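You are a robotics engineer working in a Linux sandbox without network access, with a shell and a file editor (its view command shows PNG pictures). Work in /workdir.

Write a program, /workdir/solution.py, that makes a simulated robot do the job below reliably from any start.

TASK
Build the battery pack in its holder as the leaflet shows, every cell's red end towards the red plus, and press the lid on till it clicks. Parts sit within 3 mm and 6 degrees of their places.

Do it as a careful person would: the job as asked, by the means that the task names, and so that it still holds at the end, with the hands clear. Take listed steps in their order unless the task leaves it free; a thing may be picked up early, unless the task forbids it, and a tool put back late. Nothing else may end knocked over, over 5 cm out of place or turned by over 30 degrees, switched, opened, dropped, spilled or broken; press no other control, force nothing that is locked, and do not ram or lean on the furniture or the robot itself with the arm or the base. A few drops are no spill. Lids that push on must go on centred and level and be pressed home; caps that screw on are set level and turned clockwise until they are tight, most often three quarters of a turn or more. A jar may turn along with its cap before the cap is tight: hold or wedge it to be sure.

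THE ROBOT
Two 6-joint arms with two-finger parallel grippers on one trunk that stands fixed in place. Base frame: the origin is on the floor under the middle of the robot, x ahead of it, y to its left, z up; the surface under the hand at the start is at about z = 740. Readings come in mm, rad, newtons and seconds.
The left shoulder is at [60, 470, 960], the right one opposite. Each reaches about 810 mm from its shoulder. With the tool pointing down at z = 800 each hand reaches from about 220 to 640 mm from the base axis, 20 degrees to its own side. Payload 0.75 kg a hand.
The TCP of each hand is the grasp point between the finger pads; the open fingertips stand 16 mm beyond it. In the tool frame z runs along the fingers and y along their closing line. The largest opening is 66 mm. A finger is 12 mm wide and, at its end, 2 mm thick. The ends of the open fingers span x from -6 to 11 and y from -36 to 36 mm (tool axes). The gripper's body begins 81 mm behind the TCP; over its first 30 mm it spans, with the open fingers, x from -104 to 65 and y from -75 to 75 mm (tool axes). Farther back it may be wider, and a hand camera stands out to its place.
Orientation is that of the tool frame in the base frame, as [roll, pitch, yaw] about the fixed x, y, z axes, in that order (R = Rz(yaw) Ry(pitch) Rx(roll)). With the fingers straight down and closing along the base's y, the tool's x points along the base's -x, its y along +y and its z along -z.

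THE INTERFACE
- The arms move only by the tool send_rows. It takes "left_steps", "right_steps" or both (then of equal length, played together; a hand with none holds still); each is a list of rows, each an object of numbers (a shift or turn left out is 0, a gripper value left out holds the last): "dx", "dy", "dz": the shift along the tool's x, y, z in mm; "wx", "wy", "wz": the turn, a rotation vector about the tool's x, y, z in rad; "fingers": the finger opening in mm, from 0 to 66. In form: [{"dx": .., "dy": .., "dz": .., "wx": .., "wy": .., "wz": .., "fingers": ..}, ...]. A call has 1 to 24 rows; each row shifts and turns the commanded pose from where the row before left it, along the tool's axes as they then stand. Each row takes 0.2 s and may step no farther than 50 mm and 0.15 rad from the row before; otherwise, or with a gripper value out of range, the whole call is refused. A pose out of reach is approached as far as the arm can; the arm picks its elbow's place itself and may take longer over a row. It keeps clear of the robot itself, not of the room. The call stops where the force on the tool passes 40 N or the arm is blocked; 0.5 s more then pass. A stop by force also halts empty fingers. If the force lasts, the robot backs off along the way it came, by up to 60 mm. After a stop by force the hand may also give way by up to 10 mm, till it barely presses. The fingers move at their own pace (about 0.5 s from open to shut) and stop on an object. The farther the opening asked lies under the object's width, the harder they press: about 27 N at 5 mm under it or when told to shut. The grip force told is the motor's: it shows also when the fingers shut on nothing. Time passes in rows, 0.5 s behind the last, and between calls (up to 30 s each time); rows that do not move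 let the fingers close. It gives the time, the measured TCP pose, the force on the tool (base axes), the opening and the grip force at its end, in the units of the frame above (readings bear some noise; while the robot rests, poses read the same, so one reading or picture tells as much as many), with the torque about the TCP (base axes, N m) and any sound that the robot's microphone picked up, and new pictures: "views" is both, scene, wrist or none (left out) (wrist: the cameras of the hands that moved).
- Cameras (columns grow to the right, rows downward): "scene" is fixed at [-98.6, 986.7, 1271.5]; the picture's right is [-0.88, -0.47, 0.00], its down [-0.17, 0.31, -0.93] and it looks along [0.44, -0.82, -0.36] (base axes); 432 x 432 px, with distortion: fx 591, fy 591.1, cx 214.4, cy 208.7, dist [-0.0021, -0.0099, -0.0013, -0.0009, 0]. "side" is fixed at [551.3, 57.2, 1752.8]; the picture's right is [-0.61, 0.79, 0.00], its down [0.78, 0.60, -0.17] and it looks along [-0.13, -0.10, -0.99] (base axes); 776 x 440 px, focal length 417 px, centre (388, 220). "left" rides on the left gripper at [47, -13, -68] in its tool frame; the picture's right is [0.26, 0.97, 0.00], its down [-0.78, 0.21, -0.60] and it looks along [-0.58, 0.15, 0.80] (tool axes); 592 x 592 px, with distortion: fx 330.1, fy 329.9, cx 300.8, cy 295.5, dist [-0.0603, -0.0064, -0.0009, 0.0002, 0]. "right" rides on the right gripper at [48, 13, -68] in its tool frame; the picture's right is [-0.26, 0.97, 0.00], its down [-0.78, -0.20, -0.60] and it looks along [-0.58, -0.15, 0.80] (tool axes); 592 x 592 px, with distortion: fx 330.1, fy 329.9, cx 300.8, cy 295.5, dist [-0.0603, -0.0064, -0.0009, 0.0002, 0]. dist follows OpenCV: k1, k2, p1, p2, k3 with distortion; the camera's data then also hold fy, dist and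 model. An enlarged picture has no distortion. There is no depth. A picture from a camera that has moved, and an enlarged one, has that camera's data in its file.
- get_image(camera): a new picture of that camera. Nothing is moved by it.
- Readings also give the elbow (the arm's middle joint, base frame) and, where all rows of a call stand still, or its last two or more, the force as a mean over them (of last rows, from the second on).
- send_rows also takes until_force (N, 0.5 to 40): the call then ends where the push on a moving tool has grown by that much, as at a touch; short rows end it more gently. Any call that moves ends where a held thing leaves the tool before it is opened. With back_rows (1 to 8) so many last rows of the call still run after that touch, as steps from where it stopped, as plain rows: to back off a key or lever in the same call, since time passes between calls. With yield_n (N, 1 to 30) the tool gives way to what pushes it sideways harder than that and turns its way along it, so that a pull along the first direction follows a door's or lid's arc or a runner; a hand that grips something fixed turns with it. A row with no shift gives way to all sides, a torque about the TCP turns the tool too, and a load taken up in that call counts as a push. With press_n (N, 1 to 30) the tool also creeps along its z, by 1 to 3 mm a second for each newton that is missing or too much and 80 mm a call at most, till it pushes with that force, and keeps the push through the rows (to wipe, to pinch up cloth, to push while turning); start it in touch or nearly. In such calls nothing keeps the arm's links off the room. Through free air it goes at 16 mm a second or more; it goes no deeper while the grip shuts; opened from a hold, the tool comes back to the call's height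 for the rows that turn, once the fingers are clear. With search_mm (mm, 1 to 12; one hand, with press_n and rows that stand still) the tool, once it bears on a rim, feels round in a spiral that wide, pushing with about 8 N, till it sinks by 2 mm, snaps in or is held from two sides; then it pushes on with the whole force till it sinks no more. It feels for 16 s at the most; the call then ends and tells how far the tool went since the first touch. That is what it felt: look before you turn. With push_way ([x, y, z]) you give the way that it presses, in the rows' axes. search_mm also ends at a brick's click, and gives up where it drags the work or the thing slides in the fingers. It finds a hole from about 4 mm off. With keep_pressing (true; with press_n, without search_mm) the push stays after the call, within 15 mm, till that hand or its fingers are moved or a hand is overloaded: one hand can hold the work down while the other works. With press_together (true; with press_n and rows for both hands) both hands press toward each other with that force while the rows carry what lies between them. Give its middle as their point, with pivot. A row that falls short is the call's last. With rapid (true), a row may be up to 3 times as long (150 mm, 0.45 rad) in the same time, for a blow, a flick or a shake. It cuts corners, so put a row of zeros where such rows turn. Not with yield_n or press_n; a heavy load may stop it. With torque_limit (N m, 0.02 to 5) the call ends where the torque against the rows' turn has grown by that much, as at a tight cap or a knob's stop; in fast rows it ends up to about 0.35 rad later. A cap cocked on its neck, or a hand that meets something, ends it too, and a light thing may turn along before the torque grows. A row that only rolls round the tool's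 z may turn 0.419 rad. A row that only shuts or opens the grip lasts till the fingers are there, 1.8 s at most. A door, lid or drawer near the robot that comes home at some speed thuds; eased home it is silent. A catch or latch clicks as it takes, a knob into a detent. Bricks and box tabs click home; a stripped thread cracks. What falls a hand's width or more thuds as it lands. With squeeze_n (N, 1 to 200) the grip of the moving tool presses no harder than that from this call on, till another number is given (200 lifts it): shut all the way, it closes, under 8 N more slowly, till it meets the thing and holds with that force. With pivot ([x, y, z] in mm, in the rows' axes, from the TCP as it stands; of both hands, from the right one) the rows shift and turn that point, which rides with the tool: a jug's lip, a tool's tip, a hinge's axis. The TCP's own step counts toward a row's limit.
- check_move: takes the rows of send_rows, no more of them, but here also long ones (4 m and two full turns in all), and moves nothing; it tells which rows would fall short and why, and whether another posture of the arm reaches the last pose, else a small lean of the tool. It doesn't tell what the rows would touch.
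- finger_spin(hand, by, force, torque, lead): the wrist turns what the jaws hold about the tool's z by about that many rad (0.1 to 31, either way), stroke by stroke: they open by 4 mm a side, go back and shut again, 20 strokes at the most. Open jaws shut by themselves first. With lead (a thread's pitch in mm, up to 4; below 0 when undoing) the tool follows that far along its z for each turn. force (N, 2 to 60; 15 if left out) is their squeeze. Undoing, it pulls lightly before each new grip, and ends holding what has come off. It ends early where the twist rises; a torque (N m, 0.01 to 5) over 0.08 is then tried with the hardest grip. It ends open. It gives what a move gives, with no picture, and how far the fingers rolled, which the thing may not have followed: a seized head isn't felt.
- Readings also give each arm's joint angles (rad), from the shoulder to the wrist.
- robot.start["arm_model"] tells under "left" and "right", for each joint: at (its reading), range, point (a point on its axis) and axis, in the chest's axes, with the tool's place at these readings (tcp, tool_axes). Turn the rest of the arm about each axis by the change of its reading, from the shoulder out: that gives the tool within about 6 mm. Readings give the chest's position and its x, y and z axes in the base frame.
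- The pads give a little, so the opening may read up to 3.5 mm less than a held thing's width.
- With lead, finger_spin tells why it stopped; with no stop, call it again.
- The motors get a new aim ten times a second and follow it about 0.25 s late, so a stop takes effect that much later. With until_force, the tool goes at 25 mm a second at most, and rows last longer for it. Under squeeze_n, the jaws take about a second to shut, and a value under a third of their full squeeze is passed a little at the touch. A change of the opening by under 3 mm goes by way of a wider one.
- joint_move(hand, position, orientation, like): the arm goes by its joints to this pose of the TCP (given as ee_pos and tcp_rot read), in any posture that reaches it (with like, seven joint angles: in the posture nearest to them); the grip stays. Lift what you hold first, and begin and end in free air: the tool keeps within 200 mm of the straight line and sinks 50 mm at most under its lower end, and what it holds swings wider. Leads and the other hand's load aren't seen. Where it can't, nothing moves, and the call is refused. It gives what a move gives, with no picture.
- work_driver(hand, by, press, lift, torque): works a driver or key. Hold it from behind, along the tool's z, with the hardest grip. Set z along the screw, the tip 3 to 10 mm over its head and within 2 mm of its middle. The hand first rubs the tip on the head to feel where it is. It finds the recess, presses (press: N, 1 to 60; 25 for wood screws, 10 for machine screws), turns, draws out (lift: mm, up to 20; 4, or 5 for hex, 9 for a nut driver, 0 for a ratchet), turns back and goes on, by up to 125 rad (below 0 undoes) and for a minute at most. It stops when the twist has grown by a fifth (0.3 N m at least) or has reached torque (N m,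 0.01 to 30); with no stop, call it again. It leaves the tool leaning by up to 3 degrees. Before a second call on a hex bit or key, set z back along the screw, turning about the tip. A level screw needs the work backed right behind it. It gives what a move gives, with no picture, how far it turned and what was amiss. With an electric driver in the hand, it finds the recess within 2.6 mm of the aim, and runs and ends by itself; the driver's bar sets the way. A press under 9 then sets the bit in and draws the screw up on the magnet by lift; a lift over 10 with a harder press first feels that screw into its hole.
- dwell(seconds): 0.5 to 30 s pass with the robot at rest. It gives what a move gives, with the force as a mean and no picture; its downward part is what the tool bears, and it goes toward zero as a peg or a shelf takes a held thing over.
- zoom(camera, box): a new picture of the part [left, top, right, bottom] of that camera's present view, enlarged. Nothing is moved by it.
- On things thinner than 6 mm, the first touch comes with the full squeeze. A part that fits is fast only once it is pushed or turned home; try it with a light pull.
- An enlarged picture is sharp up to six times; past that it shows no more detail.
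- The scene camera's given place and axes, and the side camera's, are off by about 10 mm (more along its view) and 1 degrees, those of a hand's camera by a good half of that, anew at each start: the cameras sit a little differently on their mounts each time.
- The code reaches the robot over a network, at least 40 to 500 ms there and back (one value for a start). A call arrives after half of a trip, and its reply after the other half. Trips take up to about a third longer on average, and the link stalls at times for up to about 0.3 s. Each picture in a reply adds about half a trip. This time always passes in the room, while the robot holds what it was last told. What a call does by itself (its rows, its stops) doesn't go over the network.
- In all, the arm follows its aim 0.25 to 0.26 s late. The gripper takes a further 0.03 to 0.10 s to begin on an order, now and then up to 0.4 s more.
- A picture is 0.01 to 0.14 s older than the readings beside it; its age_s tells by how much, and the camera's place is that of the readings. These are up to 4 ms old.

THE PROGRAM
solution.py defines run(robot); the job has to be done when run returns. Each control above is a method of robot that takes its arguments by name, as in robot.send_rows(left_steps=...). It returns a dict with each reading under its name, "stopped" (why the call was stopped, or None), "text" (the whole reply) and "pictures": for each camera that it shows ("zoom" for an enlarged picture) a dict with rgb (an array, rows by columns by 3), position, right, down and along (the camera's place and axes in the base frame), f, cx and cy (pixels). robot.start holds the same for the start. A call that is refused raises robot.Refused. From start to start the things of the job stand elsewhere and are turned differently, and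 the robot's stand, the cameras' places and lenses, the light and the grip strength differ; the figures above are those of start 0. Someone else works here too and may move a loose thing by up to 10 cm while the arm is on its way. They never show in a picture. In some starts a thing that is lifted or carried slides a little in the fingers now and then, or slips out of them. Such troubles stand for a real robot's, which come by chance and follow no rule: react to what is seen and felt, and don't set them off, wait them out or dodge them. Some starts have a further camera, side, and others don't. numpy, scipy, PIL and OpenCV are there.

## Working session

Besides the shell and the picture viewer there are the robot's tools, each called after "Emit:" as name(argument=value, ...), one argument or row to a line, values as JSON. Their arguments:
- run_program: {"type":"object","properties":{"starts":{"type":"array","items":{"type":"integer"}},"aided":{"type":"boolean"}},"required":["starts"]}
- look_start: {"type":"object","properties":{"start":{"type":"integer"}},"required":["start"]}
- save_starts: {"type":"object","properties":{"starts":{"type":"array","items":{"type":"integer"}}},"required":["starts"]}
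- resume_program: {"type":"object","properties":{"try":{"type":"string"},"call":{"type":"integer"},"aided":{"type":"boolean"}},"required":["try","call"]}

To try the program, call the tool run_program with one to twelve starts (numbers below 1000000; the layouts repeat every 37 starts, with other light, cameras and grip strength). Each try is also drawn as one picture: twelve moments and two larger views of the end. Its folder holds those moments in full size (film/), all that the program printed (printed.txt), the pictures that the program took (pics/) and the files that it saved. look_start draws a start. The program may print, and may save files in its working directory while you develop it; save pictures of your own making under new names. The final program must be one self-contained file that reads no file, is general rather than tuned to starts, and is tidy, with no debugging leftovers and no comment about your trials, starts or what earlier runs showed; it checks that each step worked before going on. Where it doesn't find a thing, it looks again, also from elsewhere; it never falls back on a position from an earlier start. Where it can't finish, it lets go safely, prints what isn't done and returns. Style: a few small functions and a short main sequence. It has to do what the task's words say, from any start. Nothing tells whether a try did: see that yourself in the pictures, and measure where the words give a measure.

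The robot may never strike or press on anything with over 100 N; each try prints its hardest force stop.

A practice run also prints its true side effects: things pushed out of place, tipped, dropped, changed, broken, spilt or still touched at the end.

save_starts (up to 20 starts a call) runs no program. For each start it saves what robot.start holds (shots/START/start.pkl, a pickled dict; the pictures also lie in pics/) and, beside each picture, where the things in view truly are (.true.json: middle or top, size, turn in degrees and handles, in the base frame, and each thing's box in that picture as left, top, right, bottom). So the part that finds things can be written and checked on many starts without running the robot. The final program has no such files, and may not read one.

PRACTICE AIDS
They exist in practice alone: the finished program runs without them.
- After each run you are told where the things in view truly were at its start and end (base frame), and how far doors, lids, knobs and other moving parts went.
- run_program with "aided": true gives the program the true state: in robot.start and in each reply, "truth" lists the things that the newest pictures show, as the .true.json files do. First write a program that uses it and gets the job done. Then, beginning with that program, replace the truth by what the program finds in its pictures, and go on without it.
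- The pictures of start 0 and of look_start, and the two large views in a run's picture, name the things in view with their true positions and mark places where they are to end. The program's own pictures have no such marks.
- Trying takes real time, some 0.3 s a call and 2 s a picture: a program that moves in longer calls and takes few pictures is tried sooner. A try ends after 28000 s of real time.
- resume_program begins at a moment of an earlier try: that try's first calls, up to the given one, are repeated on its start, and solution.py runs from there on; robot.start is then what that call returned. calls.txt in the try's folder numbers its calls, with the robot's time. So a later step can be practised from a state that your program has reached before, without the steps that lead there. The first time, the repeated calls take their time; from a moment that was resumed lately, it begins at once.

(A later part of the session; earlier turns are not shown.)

```bash
cd /workdir && cat src/c_sight.py src/d_world.py
```

```text
# ---------------------------------------------------------------- pictures

class Picture:
    """A hand camera's picture with its lens; points are in the camera's own axes."""

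    def __init__(self, data):
        self.rgb = cv2.GaussianBlur(data["rgb"].astype("f4"), (0, 0), .6)
        self.focal = np.array([data["f"], data.get("fy", data["f"])])
        self.centre = np.array([data["cx"], data["cy"]])
        self.lens = data.get("dist", np.zeros(5))
        self.size = np.array(self.rgb.shape[1::-1])

    def pixels(self, points):
        x, y = np.moveaxis(points[..., :2] / np.maximum(points[..., 2:], 1), -1, 0)
        k1, k2, p1, p2, k3 = self.lens
        r2 = np.minimum(x * x + y * y, 2.2)
        gain = 1 + r2 * (k1 + r2 * (k2 + r2 * k3))
        bent = np.stack([x * gain + 2 * p1 * x * y + p2 * (r2 + 2 * x * x),
                         y * gain + 2 * p2 * x * y + p1 * (r2 + 2 * y * y)], -1)
        return self.centre + self.focal * bent

    def shows(self, pixels, border=4):
        return ((pixels > border) & (pixels < self.size - border)).all(-1)

    def colours(self, pixels):
        flat = pixels.reshape(len(pixels), -1, 2).astype("f4")
        found = cv2.remap(self.rgb, flat, None, cv2.INTER_LINEAR, borderMode=cv2.BORDER_REPLICATE)
        return found.reshape(pixels.shape[:-1] + (3,))


def quality(rgb, look):
    """How much a colour has of a look; a step of 1 is a plain edge."""
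    total = rgb.sum(-1) + 40
    red, green, blue = np.moveaxis(rgb, -1, 0) / total
    if look in ("light", "dark"):
        return np.log(total) * (5 if look == "light" else -5)
    if look == "beige":
        return 14 * (blue - red) - 5 * np.log(.8 * np.median(total) / total).clip(0)
    if look == "vivid":
        return 14 * np.maximum(green - red, red - green - .25).clip(-.03, .15)
    if look == "white":
        return 5 * np.log(rgb[..., 2] + 15)
    return 15 * {"red": red - green, "green": green - red, "blue": blue - red, "pale": blue - red}[look]


def visible_edges(shape, place):
    """(start, end, look) of the edges that face a camera; the inside is to their left."""
    eye = inverse(place)[:3, 3]
    for edges, look in shape.edges:
        towards = eye - edges[:, 0]
        for start, end, _ in edges[(towards * edges[:, 2]).sum(1) > .12 * length(towards)]:
            yield start, end, look
    for corners, look in shape.outlines:
        seen = carry(place, corners)
        if seen[:, 2].min() > 5:
            hull = corners[ConvexHull(seen[:, :2] / seen[:, 2:]).vertices[::-1]]
            for start, end in zip(hull, np.roll(hull, -1, 0)):
                yield start, end, look


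def hidden(points, shape, place, margin):
    """Which points, given in camera axes, lie behind a shape."""
    back = inverse(place)
    eye, rays = back[:3, 3], points @ back[:3, :3].T
    behind = np.zeros(len(points), bool)
    for faces in shape.faces:
        slope = rays @ faces[:, :3].T + 1e-9
        meet = (margin - faces[:, 3] - faces[:, :3] @ eye) / slope
        enter = np.where(slope < 0, meet, 0).max(1)
        behind |= enter < np.where(slope > 0, meet, 1).min(1).clip(None, 1)
    return behind


class Strokes:
    """Short pieces of a shape's edges, with the colour steps found across each of them."""

    def __init__(self, picture, shape, place, covers, spread):
        pieces, looks = [np.zeros((0, 2, 3))], []
        step = max(5.0, length(place[:3, 3]) / 30)
        for start, end, look in visible_edges(shape, place):
            stops = np.linspace(start, end, int(length(end - start) / step) + 2)
            pieces.append(np.stack([stops[:-1], stops[1:]], 1))
            looks += [look] * (len(stops) - 1)
        pieces = np.concatenate(pieces)
        seen = carry(place, pieces)
        ends = picture.pixels(seen)
        keep = picture.shows(ends).all(1) & (length(ends[:, 1] - ends[:, 0]) > 1.5)
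        keep &= ~hidden(seen.mean(1), shape, place, -.3)
        for other, other_place, margin in covers:
            keep &= ~hidden(seen.reshape(-1, 3), other, other_place, margin).reshape(-1, 2).any(1)
        self.points, self.looks, ends = pieces[keep].mean(1), np.array(looks)[keep], ends[keep]
        self.span = ends[:, 1] - ends[:, 0]
        self.size = length(self.span).clip(None, 12) / 12
        self.inward = self.span[:, ::-1] * (1, -1) / length(self.span)[:, None]
        self.middle = picture.pixels(carry(place, self.points))
        moved = [picture.pixels(carry(place @ nudge(twist), self.points)) for twist in 1e-5 * np.eye(6)]
        self.slopes = ((moved - self.middle) * self.inward).sum(-1).T / 1e-5
        if len(self.points):
            doubt = np.sqrt(((self.slopes @ spread) * self.slopes).sum(1))
            self.find_steps(picture, np.clip(2.5 * np.quantile(doubt, .9) + 3, 4, 30))

    def find_steps(self, picture, reach, count=5):
        offsets = np.arange(-int(reach) - 2, int(reach) + 2.1, .5)
        line = self.middle[:, None] + np.linspace(-.35, .35, 5)[:, None] * self.span[:, None]
        grid = line[:, :, None] + offsets[:, None] * self.inward[:, None, None]
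        profile = picture.colours(grid).mean(1)
        slope = length(np.gradient(profile, axis=1))
        before, here, after = slope[:, 2:-4], slope[:, 3:-3], slope[:, 4:-2]
        peak = (here > before) & (here >= after)
        where = offsets[3:-3] + .25 * (after - before) / np.maximum(2 * here - before - after, 1e-6)
        inner, outer = profile[:, 6:], profile[:, :-6]
        step = .3 * np.tanh(10 * length(inner - outer) / (length(inner + outer) + 40))
        for look in set(self.looks):
            rows = self.looks == look
            wanted = np.tanh(quality(inner[rows], look) - quality(outer[rows], look))
            step[rows] = np.maximum(step[rows], wanted)
        power = step * peak
        best = np.argsort(-power, axis=1)[:, :count]
        self.steps, self.power = (np.take_along_axis(a, best, 1) for a in (where * peak, power))

    def pull(self, shifts, blur):
        """Where each stroke is drawn to, and how hard, when it stands at these shifts."""
        draw = self.power * np.exp(-.5 * ((self.steps - shifts[..., None]) / blur) ** 2) + 1e-9
        sharp = draw ** 2
        return (sharp * self.steps).sum(-1) / sharp.sum(-1), draw.max(-1)

    def settle(self, centre, spread, tries):
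        """The twist that lays the strokes on colour steps best, from many beginnings."""
        root = np.linalg.cholesky(spread + 1e-12 * np.eye(6))
        slopes, base = self.slopes @ root, self.slopes @ centre
        guess = np.random.default_rng(0).normal(size=(tries, 6)) * (np.arange(tries) > 0)[:, None]
        shifts = (base + guess @ slopes.T) * (tries > 1)
        for blur in (3, 2.2, 1.6, 1.2, 1, .8, .8) if tries > 1 else (1, .8, .8):
            target, draw = self.pull(shifts, blur)
            weighted = (draw * self.size / blur ** 2)[..., None] * slopes
            system = np.eye(6) + weighted.transpose(0, 2, 1) @ slopes
            guess = np.linalg.solve(system, weighted.transpose(0, 2, 1) @ (target - base)[..., None])[..., 0]
            shifts = base + guess @ slopes.T
        score = self.pull(shifts, .8)[1] @ self.size - .15 * (guess ** 2).sum(1)
        return centre + root @ guess[score.argmax()]


class Sighting:
    """A shape matched to a picture: its place in camera axes, and how well it is known."""

    def __init__(self, picture, shape, place, spread, covers):
        expected, window, self.support, self.amount = place, spread, 0.0, 0.0
        for tries in (120, 1, 1):
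            self.place = place
            strokes = Strokes(picture, shape, place, covers, window)
            if strokes.size.sum() < 1.5:
                return
            twist = strokes.settle(between(place, expected), spread, tries)
            place, window = place @ nudge(twist), 0 * spread
        target, draw = strokes.pull(strokes.slopes @ twist, .8)
        self.amount = strokes.size.sum()
        self.support = draw @ strokes.size / self.amount
        weighted = (draw * strokes.size / .8 ** 2)[:, None] * strokes.slopes
        self.firmness, self.drive = weighted.T @ strokes.slopes, weighted.T @ target
        self.strokes, self.twist = strokes, twist


def right_way_round(picture, shape, place):
    """From -1 to 1: whether a shape's marks show where they should, not at the other end."""
    points, look = shape.marks
    here, there = (picture.pixels(carry(place, points * flip)) for flip in ((1, 1, 1), (-1, -1, 1)))
    both = picture.shows(here) & picture.shows(there)
    if not both.any():
        return 0.0
    ours, theirs = (quality(picture.colours(p[None, both]), look).mean() for p in (here, there))
    return np.tanh(2 * (ours - max(theirs, 1.5 if look == "red" else -np.inf)))


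def plan_view(picture, camera, centre, reach, grain, covers):
    """A level square around a point as seen from above, and where it is really in view."""
    steps = np.arange(-int(reach / grain), int(reach / grain) + 1) * grain
    x, y = np.meshgrid(steps, steps)
    points = carry(inverse(camera), np.stack([x, y, 0 * x], -1) + centre)
    pixels = picture.pixels(points)
    coarse = points[::4, ::4]
    covered = np.zeros(coarse.shape[:2], bool)
    for shape, place, margin in covers:
        covered |= hidden(coarse.reshape(-1, 3), shape, place, margin).reshape(covered.shape)
    free = cv2.resize((~covered).astype("u1"), x.shape, interpolation=cv2.INTER_NEAREST) > 0
    return picture.colours(pixels), free & picture.shows(pixels) & (points[..., 2] > 30)


def patches(picture, camera, patch, centre, reach, covers, count):
    """Level poses, the best first, where a rectangle of this look stands out near a point."""
    long, wide, height, look = patch
    grain = max(1, wide / 30)
    rgb, free = plan_view(picture, camera, np.add(centre, (0, 0, height)), reach + long / 2, grain, covers)
    if free.sum() < 2 * long * wide / grain ** 2:
        return []
    values = np.zeros(free.shape, "f4")
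    values[free] = quality(rgb[free], look)
    values[free] -= np.median(values[free])
    third, width, strip = (2 * int(v / grain / 2) + 1 for v in (long / 3, wide, max(3, wide / 4)))
    aside, beyond = (width + strip) // 2 + 1, (3 * third + strip) // 2 + 2
    middle, hits = (len(free) - 1) / 2, []
    for yaw in np.linspace(0, np.pi, int(np.pi * long / max(4.5, wide / 2)), endpoint=False):
        turn = cv2.getRotationMatrix2D((middle, middle), yaw / DEG, 1)
        turned = cv2.warpAffine(values, turn, free.shape)
        inside, flank, end = (cv2.blur(turned, size) for size in ((third, width), (third, strip), (strip, width)))
        flanks = np.roll(flank, aside, 0), np.roll(flank, -aside, 0)
        inside -= .25 * (flanks[0] + flanks[1]) + .5 * np.maximum(*flanks)
        score = np.minimum(inside, np.minimum(np.roll(inside, third, 1), np.roll(inside, -third, 1)))
        end -= .5 * (np.roll(flank, aside, 0) + np.roll(flank, -aside, 0))
        score += .3 * inside - .3 * np.maximum(np.roll(end, beyond, 1), np.roll(end, -beyond, 1)).clip(0)
        for _ in range(count):
            _, best, _, (column, row) = cv2.minMaxLoc(score)
            cv2.rectangle(score, (column - 2 * third, row - aside), (column + 2 * third, row + aside), -9, -1)
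            shift = spin(2, yaw) @ ((column - middle) * grain, (row - middle) * grain, 0)
            if best > .3 and length(shift) < reach:
                hits.append((best, pose(*(centre + shift), yaw)))
    kept = []
    for _, hit in sorted(hits, key=lambda hit: -hit[0]):
        apart = [abs(carry(inverse(other), hit[:3, 3])[:2]) / (long, max(wide, 12)) for other in kept]
        if len(kept) < count and all(gap.max() > .6 for gap in apart):
            kept.append(hit)
    return kept


# ---------------------------------------------------------------- the filter

def spread_of(x, y, z, roll, pitch, yaw):
    """A covariance from deviations in mm and degrees."""
    return np.diag([x, y, z, roll * DEG, pitch * DEG, yaw * DEG]) ** 2


SHAPE_DOUBT = spread_of(.15, .15, .15, .08, .08, .08)


class Filter:
    """A Kalman filter over the small errors of all frames, six numbers for each."""

    def __init__(self):
        self.frames, self.spread = [], np.zeros((0, 0))

    def add(self, frame):
        self.frames.append(frame)
        self.spread = np.pad(self.spread, (0, 6))
        return slice(len(self.spread) - 6, len(self.spread))

    def link(self, camera, thing):
        """How the errors move a thing, in its own axes, as a camera sees it."""
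        return adjoint(inverse(thing.place())) @ (thing.motion() - camera.motion())

    def doubt(self, camera, thing):
        link = self.link(camera, thing)
        return link @ self.spread @ link.T

    def learn(self, camera, thing, sighting):
        soften = np.linalg.inv(np.eye(6) + sighting.firmness @ SHAPE_DOUBT)
        firmness, drive = soften @ sighting.firmness, soften @ sighting.drive
        done = np.zeros(len(self.spread))
        for _ in range(3):
            link = self.link(camera, thing)
            miss = between(sighting.place, inverse(camera.place()) @ thing.place()) - link @ done
            shared = self.spread @ link.T
            gain = shared @ np.linalg.inv(np.eye(6) + firmness @ link @ shared)
            change = gain @ (drive - firmness @ miss) - done
            for frame in self.frames:
                frame.adjust(change[frame.slot])
            done += change
        self.spread -= gain @ firmness @ shared.T
        self.spread = (self.spread + self.spread.T) / 2


class Frame:
    """A pose that rides on another frame, or on the ground where it has no parent."""

    def __init__(self, errors, parent=None, local=None, spread=0.0):
        self.errors, self.slot = errors, errors.add(self)
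        self.put(parent, local, spread)

    def put(self, parent, local, spread):
        self.parent, self.local = parent, np.eye(4) if local is None else local
        self.errors.spread[self.slot] = self.errors.spread[:, self.slot] = 0
        self.loosen(spread)

    def loosen(self, spread):
        self.errors.spread[self.slot, self.slot] += spread

    def fade(self, keep, spread):
        """Forgets all but a share of an error that wanders about zero."""
        self.local = nudge(keep * between(np.eye(4), self.local))
        self.errors.spread[self.slot] *= keep
        self.errors.spread[:, self.slot] *= keep
        self.loosen((1 - keep ** 2) * spread)

    def adjust(self, twist):
        self.local = self.local @ nudge(twist)

    def place(self):
        return self.parent.place() @ self.local if self.parent else self.local

    def motion(self):
        """The twist, in base axes, that each error of the filter gives this frame."""
        motion = self.parent.motion() if self.parent else np.zeros((6, len(self.errors.spread)))
        motion[:, self.slot] = adjoint(self.place())
        return motion


class Thing(Frame):
    def __init__(self, errors, kind):
        super().__init__(errors)
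        self.kind, self.shape, self.known, self.seated = kind, SHAPES[kind], False, False
```

```bash
cd /workdir && cat src/e_kin.py src/f_arm.py src/f_world.py
```

```text
# ---------------------------------------------------------------- the arms' build

SIDES = {"left": -1, "right": 1}
UPPER, FORE, HAND = np.array([59.5, 0, 300]), 300.0, 199.7
LOWEST = np.array([-1.6, -1.6, .56, -2.7, .25, -2.95])
HIGHEST = np.array([1.6, 1.15, 2.8, 2.7, 2.1, 2.95])


def shoulder(side):
    return np.array([60, -470.0 * side, 960])


def chain(side, joints):
    """The tool's pose, and each joint's twist in base axes."""
    turn, place, twists = np.eye(3), shoulder(side), []
    links = (0 * UPPER, UPPER, (0, 0, FORE), 0 * UPPER, 0 * UPPER, (0, 0, HAND))
    for angle, axis, link in zip(joints, (2, 1, 1, 2, 1, 2), links):
        sense = side if axis == 2 else 1
        twists.append((place, sense * turn[:, axis]))
        turn = turn @ spin(axis, sense * angle)
        place = place + turn @ link
    points, axes = np.array(twists).transpose(1, 0, 2)
    return rigid(turn, place), np.c_[np.cross(points, axes), axes].T


def joints_for(side, tools):
    """Joint angles, elbow up, for tool poses; the elbow is past its limit where they are too far."""
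    wrist = tools[..., :3, 3] - HAND * tools[..., :3, 2] - shoulder(side)
    upper, kink = length(UPPER), np.arctan2(UPPER[0], UPPER[2])
    bend = np.arccos(np.clip((length(wrist) ** 2 - upper ** 2 - FORE ** 2) / (2 * upper * FORE), -1, .96))
    swing = np.arctan2(wrist[..., 1], wrist[..., 0])
    lift = (np.arctan2(length(wrist[..., :2]), wrist[..., 2]) - kink
            - np.arctan2(FORE * np.sin(bend), upper + FORE * np.cos(bend)))
    rest = np.swapaxes(spin(2, swing) @ spin(1, lift + bend + kink), -1, -2) @ tools[..., :3, :3]
    return np.stack([side * swing, lift, bend + kink,
                     side * np.arctan2(rest[..., 1, 2], rest[..., 0, 2]),
                     np.arccos(np.clip(rest[..., 2, 2], -1, 1)),
                     side * np.arctan2(rest[..., 2, 1], -rest[..., 2, 0])], -1)


def read_tool(reply, name):
    return rigid(Rotation.from_euler("xyz", reply[name + "_tcp_rot"]).as_matrix(), reply[name + "_ee_pos"])


def read_camera(data):
    axes = Rotation.from_matrix(np.array([data["right"], data["down"], data["along"]]).T)
    return rigid(axes.as_matrix(), data["position"])


class Joints(Frame):
    """The chain of an arm; its six errors are the offsets of the joint readings."""

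    def __init__(self, errors, side, tool):
        super().__init__(errors, spread=.04 ** 2 * np.eye(6))
        self.side, self.read, self.offset = side, joints_for(side, tool), np.zeros(6)

    def adjust(self, twist):
        self.offset = self.offset + twist

    def place(self):
        return chain(self.side, self.read + self.offset)[0]

    def motion(self):
        motion = np.zeros((6, len(self.errors.spread)))
        motion[:, self.slot] = chain(self.side, self.read + self.offset)[1]
        return motion

# ---------------------------------------------------------------- moving an arm

LAG = 1e-3 * np.array([[-3, -14, -8, -2, -8, -2], [3, 29, 8, 7, 7, 3]])
STICKINESS = np.diag([8, 40, 25, 10, 10, 4])
PLAY = spread_of(.4, .4, .4, .12, .12, .12)
ROW = ("dx", "dy", "dz", "wx", "wy", "wz")


class Arm:
    """An arm whose soft joints stop short of their aim: by lag[0] going up, lag[1] going down."""

    def __init__(self, world, robot, name):
        self.world, self.robot, self.name, self.side = world, robot, name, SIDES[name]
        tool = read_tool(robot.start, name)
        self.mount = inverse(tool) @ read_camera(robot.start["pictures"][name])
        self.joints = Joints(world.errors, self.side, tool)
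        self.tool = Frame(world.errors, self.joints, spread=PLAY)
        self.camera = Frame(world.errors, self.tool, self.mount, spread_of(4, 4, 7, .4, .4, .4))
        self.aim, self.lag = self.joints.read - LAG.mean(0), LAG.copy()
        self.held, self.parked = None, False
        self.note(robot.start)

    def note(self, reply):
        self.stands_at(read_tool(reply, self.name))
        self.reply, self.opening = reply, reply[self.name + "_opening"]
        self.tool.shape = hand_shape(round(self.opening, 1))

    def stands_at(self, tool):
        read = joints_for(self.side, tool)
        self.tool.fade(np.exp(-length(read - self.joints.read) / .8), PLAY)
        self.joints.read = read

    def solve(self, tools):
        """The joint readings at which the tool truly has these poses."""
        return joints_for(self.side, tools @ inverse(self.tool.local)) - self.joints.offset

    def rows(self, aim):
        for count in itertools.count(1):
            poses = [chain(self.side, joints)[0] for joints in np.linspace(self.aim, aim, count + 1)]
            steps = np.array([between(*pair) for pair in itertools.pairwise(poses)])
            if length(steps[:, :3]).max() < 45 and length(steps[:, 3:]).max() < .14:
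                self.aim = aim
                return [dict(zip(ROW, step)) for step in steps.tolist()]

    def send(self, rows, **options):
        """Plays rows, and tells whether they ran to their end."""
        for first in range(0, len(rows), 24):
            self.note(self.robot.send_rows(**{self.name + "_steps": rows[first:first + 24]}, **options))
            if self.reply["stopped"]:
                log("stopped", self.reply["stopped"])  # dev
                self.aim, self.lag = self.joints.read - LAG.mean(0), LAG.copy()
                return False
        return True

    def follow(self, path, free=True):
        """Leads the joints through readings, each aim set beyond them by the lag to come."""
        rows, last = [], self.joints.read
        way = np.zeros(6, int)
        for joints in path:
            moving = abs(joints - last) > 4e-4
            way = np.where(moving, joints < last, way)
            lag = self.lag[way, range(6)]
            taut = np.where(moving, last - lag, self.aim)
            if abs(taut - self.aim).max() > .008 and abs(joints - last).max() < .08:
                rows += self.rows(taut)
            rows += self.rows(np.where(moving, joints - lag, self.aim))
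            last = joints
        start, ended = self.joints.read, self.send(rows)
        if ended and free:
            surprise = (self.joints.read - self.aim - lag) * moving
            if abs(last - start).max() > .05:
                self.lag = LAG + (lag + surprise - LAG[way, range(6)]) * moving + (self.lag - LAG).mean(0) * ~moving
            else:
                self.lag[way, range(6)] += surprise
        log_move(self, start, last)  # dev
        return ended

    def glide(self, goal, step=6, free=True):
        """Goes straight to a pose."""
        start = self.tool.place()
        twist = between(start, goal)
        count = int(max(length(twist[:3]), 100 * length(twist[3:])) / step) + 1
        poses = np.array([start @ nudge(twist * share) for share in np.linspace(0, 1, count + 1)[1:]])
        return self.follow(self.solve(poses), free)

    def lift(self, height, step=6):
        return self.glide(raised(self.tool.place(), height), step)

    def settle(self, frame, goal, lever, tolerance):
        """Corrects the joints till a frame that rides on the tool is at its goal; gives the miss."""
        weights = np.array([1, 1, .35, 15, lever, lever])
        for tries_left in range(7, -1, -1):
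            miss = weights * between(frame.place(), goal)
            log("settle", between(frame.place(), goal) / [1, 1, 1, DEG, DEG, DEG])  # dev
            if length(miss) < tolerance or not tries_left:
                return length(miss)
            effect = weights[:, None] * adjoint(inverse(frame.place())) @ self.joints.motion()[:, self.joints.slot]
            change = np.linalg.solve(effect.T @ effect + STICKINESS ** 2, effect.T @ miss)
            self.follow([self.joints.read + change * (abs(change) * length(effect.T) > tolerance / 4)])

    def points(self):
        points = hand_points(self.opening)
        if self.held:
            points = np.r_[points, carry(self.held.local, self.held.shape.corners)]
        return points

    def travel(self, goal):
        """Goes up, over and down to a pose, with the other arm out of the way."""
        self.parked = False
        start, end = self.joints.read, self.solve(goal)
        route = np.linspace(start, end, int(abs(end - start).max() / .09) + 2) + self.joints.offset
        tools = np.array([chain(self.side, joints)[0] for joints in route]) @ self.tool.local
        lifts = (55 - self.world.headroom(carry(tools, self.points())).min(1)).clip(0)
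        lifts = maximum_filter1d(lifts, 3)
        poses = [raised(tool, lift) for tool, lift in zip(tools, lifts)]
        poses = [raised(tools[0], lift) for lift in np.arange(20, lifts[0], 20)] + poses
        poses += [raised(goal, lift) for lift in np.arange(0, lifts[-1], 20)[::-1]]
        return self.follow(self.solve(np.array(poses)))

    def fingers(self, opening):
        return self.send([{"fingers": float(opening)}])

    def park(self):
        if not self.parked:
            self.travel(pose(290, -400 * self.side, 1000, .3 * self.side) @ DOWN)
            self.parked = True

# ---------------------------------------------------------------- the table

class World:
    """The things of the job, the two arms, and the room that is left between them."""

    def __init__(self, robot):
        self.errors = Filter()
        kinds = ["holder", "shell", "lid", "board", "connector", "cutout"] + 4 * ["plate"] + 9 * ["cell"]
        self.things = [Thing(self.errors, kind) for kind in kinds]
        self.holder, self.shell, self.lid = self.things[:3]
        self.holder.put(None, pose(500, 0, TABLE, -90 * DEG), spread_of(100, 100, .3, .03, .03, 20))
        self.arms = [Arm(self, robot, name) for name in SIDES]

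    def known(self):
        return [thing for thing in self.things if thing.known]

    def use(self, arm):
        for other in self.arms:
            if other is not arm:
                other.park()
        return arm

    def headroom(self, points):
        """Heights over the table, over the leaflet behind the holder or the boxes beyond the tray."""
        along, across, height = np.moveaxis(carry(inverse(self.holder.place()), points.reshape(-1, 3)), -1, 0)
        leaflet = np.minimum(1.6 * (across - 100), 5 * (along + 160)).clip(0, 280)
        boxes = (5 * (along - 390)).clip(0, 80)
        return (height - np.maximum(leaflet, boxes)).reshape(points.shape[:-1])

    def clearance(self, points, but):
        """How far points are from the table and from the known things, but for one."""
        gaps = self.headroom(points)
        for thing in self.known():
            if thing is not but:
                local = carry(inverse(thing.place()), points.reshape(-1, 3)).reshape(points.shape)
                near = ((local > thing.shape.low - 40) & (local < thing.shape.high + 12)).all(-1)
                for faces in thing.shape.faces if near.any() else []:
                    gaps[near] = np.minimum(gaps[near], (local[near] @ faces[:, :3].T + faces[:, 3]).max(1))
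        return gaps

    def vacant(self, place):
        """Whether a thing may lie here: on the table, and not inside another."""
        middle = place[:3, 3]
        apart = [length(thing.place()[:2, 3] - middle[:2]) for thing in self.known() if not thing.seated]
        inside = carry(inverse(self.holder.place()), middle)[1] > -250
        return inside and self.headroom(middle) > -25 and min(apart) > 14


def strain(joints):
    """A cost that grows near the joints' limits and is endless past them."""
    spare = np.minimum(joints - LOWEST, HIGHEST - joints)
    return np.where(spare.min(-1) > 0, ((1 - spare / .5).clip(0) ** 2 @ (2, 2, 3, 1, 2, 1)), np.inf)
```

```bash
cd /workdir && cat src/g_look.py devlog.py m2.py dev.py show.py crop.py mock.py
```

```text
# ---------------------------------------------------------------- looking

REST = {"holder": 0, "shell": 0, "lid": 0, "plate": 15, "board": 15, "cell": 15, "connector": 9, "cutout": 8.5}
SURE = {"holder": .45, "shell": .45, "lid": .6, "plate": .8, "board": .6, "cell": .55, "connector": .7, "cutout": .8}
ANYWHERE = spread_of(30, 30, 0, 0, 0, 20)


class View:
    """What a hand's camera shows while its arm stands still."""

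    def __init__(self, arm):
        data = arm.robot.get_image(camera=arm.name)["pictures"][arm.name]
        arm.stands_at(read_camera(data) @ inverse(arm.mount))
        self.arm, self.world, self.camera, self.picture = arm, arm.world, arm.camera, Picture(data)
        log_view(self)  # dev

    def seen(self, place):
        return inverse(self.camera.place()) @ place

    def covers(self, thing):
        others = [other for other in self.world.known() + [self.arm.tool] if other is not thing]
        return [(other.shape, self.seen(other.place()), 1.0) for other in others]

    def match(self, thing, slack=0.0):
        spread = self.world.errors.doubt(self.camera, thing) + slack
        return Sighting(self.picture, thing.shape, self.seen(thing.place()), spread, self.covers(thing))

    def track(self, thing, least, slack=None):
        """Refines the place of a thing, which may have shifted by a slack; tells if it is there."""
        best = self.match(thing)
        if slack is not None:
            shifted = self.match(thing, slack)
            if shifted.support > max(least, best.support + .05):
                log("shifted", best.support, shifted.support)  # dev
                thing.loosen(slack)
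                best = shifted
        log_sight(self, thing, best, best.support > least)  # dev
        if best.support > least:
            self.world.errors.learn(self.camera, thing, best)
        return best.support > least

    def candidates(self, thing, centre, reach, count, upright):
        """Sightings of things of one kind near a point, the best first."""
        shape, covers, found = thing.shape, self.covers(thing), []
        motion = self.camera.motion()
        for hit in patches(self.picture, self.camera.place(), shape.patch, centre, reach, covers, count):
            tries = []
            for turn in (0, np.pi) if shape.marks else (0,):
                place = self.seen(hit @ pose(yaw=turn))
                ray = inverse(place)[:3, 3] / length(place[:3, 3])
                unseen = block_diag(np.outer(ray, ray), 1, 1, 0) @ adjoint(inverse(hit @ pose(yaw=turn))) @ motion
                spread = unseen @ self.world.errors.spread @ unseen.T + upright
                spread += spread_of(3 + shape.patch[0] / 25, 2 + shape.patch[0] / 50, 0, 0, 0, 2 + 130 / shape.patch[0])
                sighting = Sighting(self.picture, shape, place, spread, covers)
                sighting.way = right_way_round(self.picture, shape, sighting.place) if shape.marks else 1
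                tries.append(sighting)
            found.append(max(tries, key=lambda sighting: sighting.support + .3 * sighting.way))
        return sorted(found, key=lambda sighting: -sighting.support)

    def find(self, kind, centre, reach=270):
        """Gives a place to each unknown thing of a kind that this picture shows."""
        wanted = [thing for thing in self.world.things if thing.kind == kind and not thing.known]
        upright = spread_of(0, 0, .7, .5, .5, 0)
        middle = np.r_[centre[:2], TABLE + REST[kind]]
        for sighting in self.candidates(wanted[0], middle, reach, len(wanted) + 2, upright) if wanted else []:
            place = self.camera.place() @ sighting.place
            plain = sighting.support > SURE[kind] and sighting.way > .3 and self.world.vacant(place)
            log_sight(self, wanted[0] if wanted else kind, sighting, plain)  # dev
            if wanted and plain:
                thing = wanted.pop(0)
                thing.put(None, pose(*place[:2, 3], middle[2], heading(place)), ANYWHERE + upright)
                self.world.errors.learn(self.camera, thing, sighting)
                thing.known = True


VIEW_TURNS = np.array([spin(2, yaw * DEG) @ spin(0, roll * DEG) @ spin(1, pitch * DEG) @ DOWN[:3, :3]
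                       for yaw in range(0, 360, 20) for roll in (-30, -15, 0, 15, 30)
                       for pitch in (-30, -15, 0, 15, 30, 45)])


def viewpoints(arm, point, distance):
    """Tool poses that have a point above the fingers in the picture, with a cost for each."""
    ray = arm.mount[:3, :3] @ (0, -.37, .93)
    tools = rigid(VIEW_TURNS, point - VIEW_TURNS @ (arm.mount[:3, 3] + distance * ray))
    cost = strain(arm.solve(tools)) + 8 * (1 + (VIEW_TURNS @ ray)[:, 2])
    cost[arm.world.headroom(carry(tools, arm.points())).min(1) < 50] = np.inf
    return tools, cost


def look_at(world, point, distance, arms):
    """Takes the arm that has the easiest view of a point there."""
    choices = []
    for arm in arms:
        tools, cost = viewpoints(arm, point, distance)
        cost += .3 * length(arm.solve(tools) - arm.joints.read) + .5 * arm.parked
        choices.append((cost.min(), arm, tools[cost.argmin()]))
    cost, arm, tool = min(choices, key=lambda choice: choice[0])
    if cost == np.inf:
        return None
    world.use(arm).travel(tool)
    return View(arm)


def meet_fingers(arm):
    """Finds where the camera sits on the hand, from the fingers' outlines at two openings."""
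    pictures = []
    for opening in (42, 66):
        arm.fingers(opening)
        pictures.append((View(arm).picture, arm.tool.shape))
    spread = adjoint(arm.mount) @ spread_of(2, 2, 3, .4, .4, .4) @ adjoint(arm.mount).T
    fits = []
    for shift in itertools.product(range(-9, 10, 6), range(-9, 10, 6), range(-14, 15, 7)):
        first = Sighting(*pictures[1], inverse(arm.mount @ pose(*shift)), spread, [])
        fits.append((first, Sighting(*pictures[0], first.place, spread / 50, [])))
    best = max(fits, key=lambda pair: pair[0].support + pair[1].support)
    log("fingers", [g.support for g in best], between(arm.mount, inverse(best[0].place)) / [1, 1, 1, DEG, DEG, DEG])  # dev
    if best[0].support + best[1].support < 1.4:
        return False
    for sighting in best:
        arm.world.errors.learn(arm.camera, arm.tool, sighting)
    return True


def meet_holder(world, arm):
    """Finds fingers and holder with an arm whose errors are not known yet."""
    holder, fingers_known = world.holder, False
    for shift in ((0, 0), (0, 80), (0, -80), (60, 0), (-60, 0)):
        centre = holder.place()[:3, 3] + (*shift, 0)
        view = look_at(world, centre, 330, [arm])
        fingers_known = fingers_known or view and meet_fingers(arm)
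        if view and fingers_known:
            for sighting in view.candidates(holder, centre, 200, 2, spread_of(0, 0, .3, .1, .1, 0))[:1]:
                log_sight(view, holder, sighting, sighting.support > SURE["holder"])  # dev
                if sighting.support > SURE["holder"] and sighting.way > 0:
                    world.errors.learn(arm.camera, holder, sighting)
                    holder.known = True
                    return
    raise Trouble("the holder was not found")


def calibrate(world, arm):
    """Learns an arm's errors from its fingers and from the holder, seen from many sides."""
    meet_holder(world, arm)
    visited, seen = [arm.joints.read], 0
    for distance in (300, 260, 230, 280, 220, 250, 300, 300):
        tools, cost = viewpoints(arm, world.holder.place()[:3, 3], distance)
        apart = length((arm.solve(tools)[:, None] - visited) * (1, 1, 1, 1, 1.5, .5)).min(1)
        arm.travel(tools[(cost - 2.5 * apart.clip(None, .6 * len(visited))).argmin()])
        seen += View(arm).track(world.holder, .4)
        visited.append(arm.joints.read)
        if seen == 6:
            return
    if seen < 4:
        raise Trouble("the arms could not be calibrated")


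SPOTS = ((-140, 0), (-30, 250), (-190, 250), (170, 240), (90, 40), (110, 380), (-110, 370), (260, 290),
         (-20, -270), (-130, -270), (60, -270), (-170, 120), (60, 150), (-170, -130))


def survey(world, kinds, spots=()):
    """Looks at these spots, and then all over the table, till the things of these kinds are known."""
    usual = [world.holder.place()[:3, 3] + (*spot, 0) for spot in SPOTS]
    for spot, distance in [(spot, 260) for spot in spots] + [(spot, far) for far in (320, 250) for spot in usual]:
        missing = [kind for kind in kinds if any(thing.kind == kind and not thing.known for thing in world.things)]
        if not missing:
            return
        view = look_at(world, spot, distance, world.arms)
        for kind in missing if view else []:
            view.find(kind, spot)

# ---------------------------------------------------------------- dev only
import pickle, time, os, traceback, sys
np.set_printoptions(precision=2, suppress=True, linewidth=200)
class Dev: calls = 0; t = 0.0; out = None; truth = {}; views = []; t0 = time.time(); base = 0
def log(*a):
    if Dev.out is None: Dev.out = open("log.txt", "a")
    print(f"[{Dev.calls}]", *[round(x, 2) if isinstance(x, float) else x for x in a], file=Dev.out, flush=True)
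def fmt(P):
    r = Rotation.from_matrix(P[:3, :3]).as_euler("xyz") / DEG
    return "(%.1f %.1f %.1f | %.1f %.1f %.1f)" % (*P[:3, 3], *r)
def log_move(arm, start, goal):
    r = arm.reply
    log(" move", arm.name, "t", r["t"], "miss mrad", (1e3 * (arm.joints.read - goal)).round().astype(int), "lag", (1e3 * (arm.joints.read - arm.aim)).round().astype(int), "F", np.round(r[arm.name + "_force"]), "step", (1e3 * (goal - start)).round().astype(int))
def log_view(view):
    view.n = Dev.calls
    cv2.imwrite(f"v{view.n}.png", Dev.last["rgb"][..., ::-1]); pickle.dump({k: v for k, v in Dev.last.items() if k != "rgb"}, open(f"v{view.n}.pkl", "wb"))
    log("view", view.arm.name, "tool", fmt(view.arm.tool.place()), "open", view.arm.opening)
def log_sight(view, thing, g, ok):
    kind = thing if isinstance(thing, str) else getattr(thing, "kind", "hand")
    P = view.camera.place() @ g.place
    d = between(thing.place(), P) / [1, 1, 1, DEG, DEG, DEG] if getattr(thing, "known", kind == "hand") else ""
    log("  see" if ok else "  NOT", kind, "%.2f/%.0f" % (g.support, g.amount), "way %.1f" % getattr(g, "way", 9), fmt(P), d)
    L = []
    if hasattr(g, "strokes"):
        k = g.strokes; sh = k.slopes @ g.twist; t, w = k.pull(sh, .8)
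        L = np.c_[k.middle + k.inward * sh[:, None], k.span, w].astype("f2")
    with open("sights.pkl", "ab") as f:
        pickle.dump(dict(n=view.n, arm=view.arm.name, kind=kind, ok=ok, lines=L, place=g.place, args=getattr(g, "args", None), camera=view.camera.place(), tool=view.seen(view.arm.tool.place()), opening=view.arm.opening, read=view.arm.joints.read), f)
_init = Sighting.__init__
def _sighting(self, picture, shape, place, spread, covers):
    names = {id(s): k for k, s in SHAPES.items()}
    self.args = (place, spread, [(names.get(id(s), "hand"), p.astype("f4"), m) for s, p, m in covers])
    _init(self, picture, shape, place, spread, covers)
Sighting.__init__ = _sighting
class Spy:
    def __init__(s, robot): s.__dict__.update(robot=robot, start=robot.start, Refused=robot.Refused)
    def __getattr__(s, name):
        def call(**kw):
            r = getattr(s.robot, name)(**kw); Dev.calls += 1
            if name == "get_image": Dev.last = r["pictures"][kw["camera"]]
            extra = [l for l in r["text"].split("\n") if l and not l.startswith(("t:", "left_", "right_", "chest", "left joints", "right joints", "truth"))]
            if extra and name != "get_image": log("TEXT", extra)
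            for t in r.get("truth", []) if isinstance(r.get("truth"), list) else r.get("truth", {}).get("things", []): Dev.truth[(t["name"], Dev.calls)] = t
            return r
        return call
def checkpoint(world, tag):
    robots = [a.robot for a in world.arms]
    state = dict(spread=world.errors.spread, frames=[], arms=[], tag=tag, world={k: v for k, v in world.__dict__.items() if k not in ("errors", "things", "holder", "shell", "lid", "arms")})
    F = world.errors.frames
    for f in F:
        state["frames"].append({k: (F.index(v) if k == "parent" and v else v) for k, v in f.__dict__.items() if k not in ("errors", "shape", "slot")})
    for a in world.arms:
        state["arms"].append(dict(aim=a.aim, lag=a.lag, parked=a.parked, mount=a.mount, held=F.index(a.held) if a.held else None))
    pickle.dump(state, open(f"ck{Dev.calls}.pkl", "wb")); log("CHECKPOINT", tag, "real", round(time.time() - Dev.t0), "cpu", round(time.process_time()))
def restore(robot, path):
    state = pickle.load(open(path, "rb")) if isinstance(path, str) else path
    for n in SIDES:
        if n not in robot.start["pictures"]: robot.start["pictures"][n] = dict(position=np.zeros(3), right=[1, 0, 0], down=[0, 1, 0], along=[0, 0, 1])
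    world = World(robot); F = world.errors.frames; world.errors.spread = state["spread"]; world.__dict__.update(state["world"])
    for f, d in zip(F, state["frames"]):
        f.__dict__.update(d); f.parent = None if d["parent"] is None else F[d["parent"]]
    for a, d in zip(world.arms, state["arms"]):
        a.__dict__.update(d); a.held = None if d["held"] is None else F[d["held"]]
    return world
def report(world):
    for a in world.arms: log(a.name, "offset", (1e3 * a.joints.offset).round(), "sd", (1e3 * np.sqrt(np.diag(world.errors.spread)[a.joints.slot])).round(1), "mount", between(a.mount, a.camera.local) / [1, 1, 1, DEG, DEG, DEG], "sd", np.sqrt(np.diag(world.errors.spread)[a.camera.slot]) / [1, 1, 1, DEG, DEG, DEG])
    for t in world.things: log(t.kind, t.known, t.seated, fmt(t.place()), fmt(inverse(world.shell.place()) @ t.place()) if t.seated else "")
def tour(world, arm, things, dists):
    visited = [arm.joints.read]
    for d in dists:
        c = np.mean([t.place()[:3, 3] for t in things], 0)
        tools, cost = viewpoints(arm, c, d)
        if cost.min() == np.inf: continue
        apart = length((arm.solve(tools)[:, None] - visited) * (1, 1, 1, 1, 1.5, .5)).min(1)
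        world.use(arm).travel(tools[(cost - 2.5 * apart.clip(None, 1.5)).argmin()]); visited.append(arm.joints.read)
        v = View(arm); v.track(arm.tool, .5)
        for t in world.known(): v.track(t, .45, spread_of(1.5, 1.5, 1.5, .3, .3, .3) if t.kind in ("shell", "holder", "lid") else None)
def run(robot):
    robot = Spy(robot); world = World(robot)
    try:
        for arm in world.arms: calibrate(world, arm)
        checkpoint(world, "calibrated")
        survey(world, [k for k in REST if k != "holder"])
        checkpoint(world, "surveyed")
        print("unknown", [t.kind for t in world.things if not t.known], Dev.calls)
        L, R = world.arms; K = lambda *k: [t for t in world.known() if t.kind in k]
        tour(world, R, K("cell"), (250, 200, 180)); tour(world, R, [world.shell], (250, 200, 170, 170))
        tour(world, L, [world.shell], (250, 200, 170, 170)); tour(world, L, K("plate", "board"), (250, 200, 170)); tour(world, L, K("lid"), (250, 200, 200, 180))
    except Exception: print(traceback.format_exc()[-600:])
    report(world)
import glob,pickle,sys,time
log=log_move=log_view=log_sight=lambda *a:None
for f in sorted(glob.glob('/workdir/src/*.py')): exec(compile(open(f).read(),f,'exec'))
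from mont import mont
np.set_printoptions(precision=2,suppress=True,linewidth=170)
def draw(pic,S,s=2,gain=1.3,crop=True,pad=25):
    im=cv2.resize(np.clip(pic.rgb[...,::-1]*gain,0,255).astype('u1'),None,fx=s,fy=s,interpolation=cv2.INTER_CUBIC);B=[]
    for g in S:
        if g is None or not hasattr(g,'strokes'): continue
        k=g.strokes;sh=k.slopes@g.twist;t,d=k.pull(sh,.8)
        for m,sp,n,h,w in zip(k.middle,k.span,k.inward,sh,d):
            a,b=[(((m+n*h+e*sp)+.5)*s-.5)*8 for e in(-.3,.3)];B.append(a/8)
            cv2.line(im,tuple(int(x) for x in a),tuple(int(x) for x in b),(0,255,0) if w>.5 else (0,255,255) if w>.2 else (0,0,255),1,cv2.LINE_AA,3)
    if crop and B:
        lo=np.maximum(np.min(B,0)-pad*s,0).astype(int);hi=(np.max(B,0)+pad*s).astype(int);im=im[lo[1]:hi[1],lo[0]:hi[0]]
    return im
# show.py run n[:kind] ... -> overlays
import sys,pickle,glob,json,cv2,numpy as np
from mont import mont
def sights(run):
    S=[];f=open(f'/workdir/runs/{run}/sights.pkl','rb')
    while True:
        try:S.append(pickle.load(f))
        except EOFError:return S
def picfile(run,n,arm=None): return f'/workdir/runs/{run}/v{n}.png'
def overlay(run,S,n,kinds=None,s=2,gain=1.3,pad=30,lines=True,allof=False):
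    G=[g for g in S if g['n']==n];im=cv2.imread(picfile(run,n))
    im=cv2.resize(np.clip(im*float(gain),0,255).astype('u1'),None,fx=s,fy=s,interpolation=cv2.INTER_CUBIC);B=[]
    for g in G:
        if kinds and g['kind'] not in kinds: continue
        if not kinds and not g['ok'] and not allof: continue
        for x,y,a,b,w in np.array(g['lines'],float):
            p,q=[((np.array([x+e*a,y+e*b])+.5)*s-.5)*8 for e in(-.3,.3)];B.append(p/8)
            if lines: cv2.line(im,tuple(int(v) for v in p),tuple(int(v) for v in q),(0,255,0) if w>.5 else (0,255,255) if w>.2 else (0,0,255),1,cv2.LINE_AA,3)
    if kinds and B:
        lo=np.maximum(np.min(B,0)-pad*s,0).astype(int);hi=(np.max(B,0)+pad*s).astype(int);im=im[lo[1]:hi[1],lo[0]:hi[0]]
    return im
if __name__=='__main__':
    A=[];Lb=[];run=None;opt=dict(s=1.,gain=1.3,pad=30,cols=3,w=0,lines=1)
    for a in sys.argv[1:]:
        if '=' in a: k,v=a.split('=');opt[k]=float(v);continue
        if 'start' in a: run=a;S=sights(run);continue
        n,*k=a.split(':');A.append(overlay(run,S,int(n),k,opt['s'],opt['gain'],opt['pad'],opt['lines'],True));Lb.append(run+' '+a)
    mont(A,'/workdir/tmp/m.png',min(len(A),int(opt['cols'])),int(opt['w']) or None,Lb)
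# crop.py run n:kind:index ... -> plain and overlaid crops of single sightings
import sys
from show import *
A=[];Lb=[];opt=dict(s=4.,gain=1.,pad=14,cols=6,w=300)
for a in sys.argv[1:]:
    if '=' in a: k,v=a.split('=');opt[k]=float(v);continue
    if 'start' in a: run=a;S=sights(run);continue
    n,k,*i=a.split(':');G=[g for g in S if g['n']==int(n) and g['kind']==k];G=[G[int(i[0])]] if i else G[:1]
    for l in(0,1):
        im=overlay(run,G,int(n),[k],opt['s'],opt['gain'],opt['pad'],l);m=max(im.shape[:2]);im=np.pad(im,((0,m-im.shape[0]),(0,m-im.shape[1]),(0,0)))
        A.append(im);Lb.append(a)
mont(A,'/workdir/tmp/m.png',min(len(A),int(opt['cols'])),int(opt['w']),Lb)
import sys,os
os.chdir('/workdir/tmp/mock'); os.system('rm -f *')
exec(open('/workdir/solution.py').read())
class R:
    Refused=Exception
    def __init__(s,k): s.start=pickle.load(open(f'/workdir/shots/{k}/start.pkl','rb')); s.n=0
    def send_rows(s,**k):
        s.n+=1
        if s.n>8: raise KeyboardInterrupt
        return s.start
    def get_image(s,camera): return s.start
try: run(R(int(sys.argv[1])))
except KeyboardInterrupt: pass
print(open('log.txt').read()[:3500])
```

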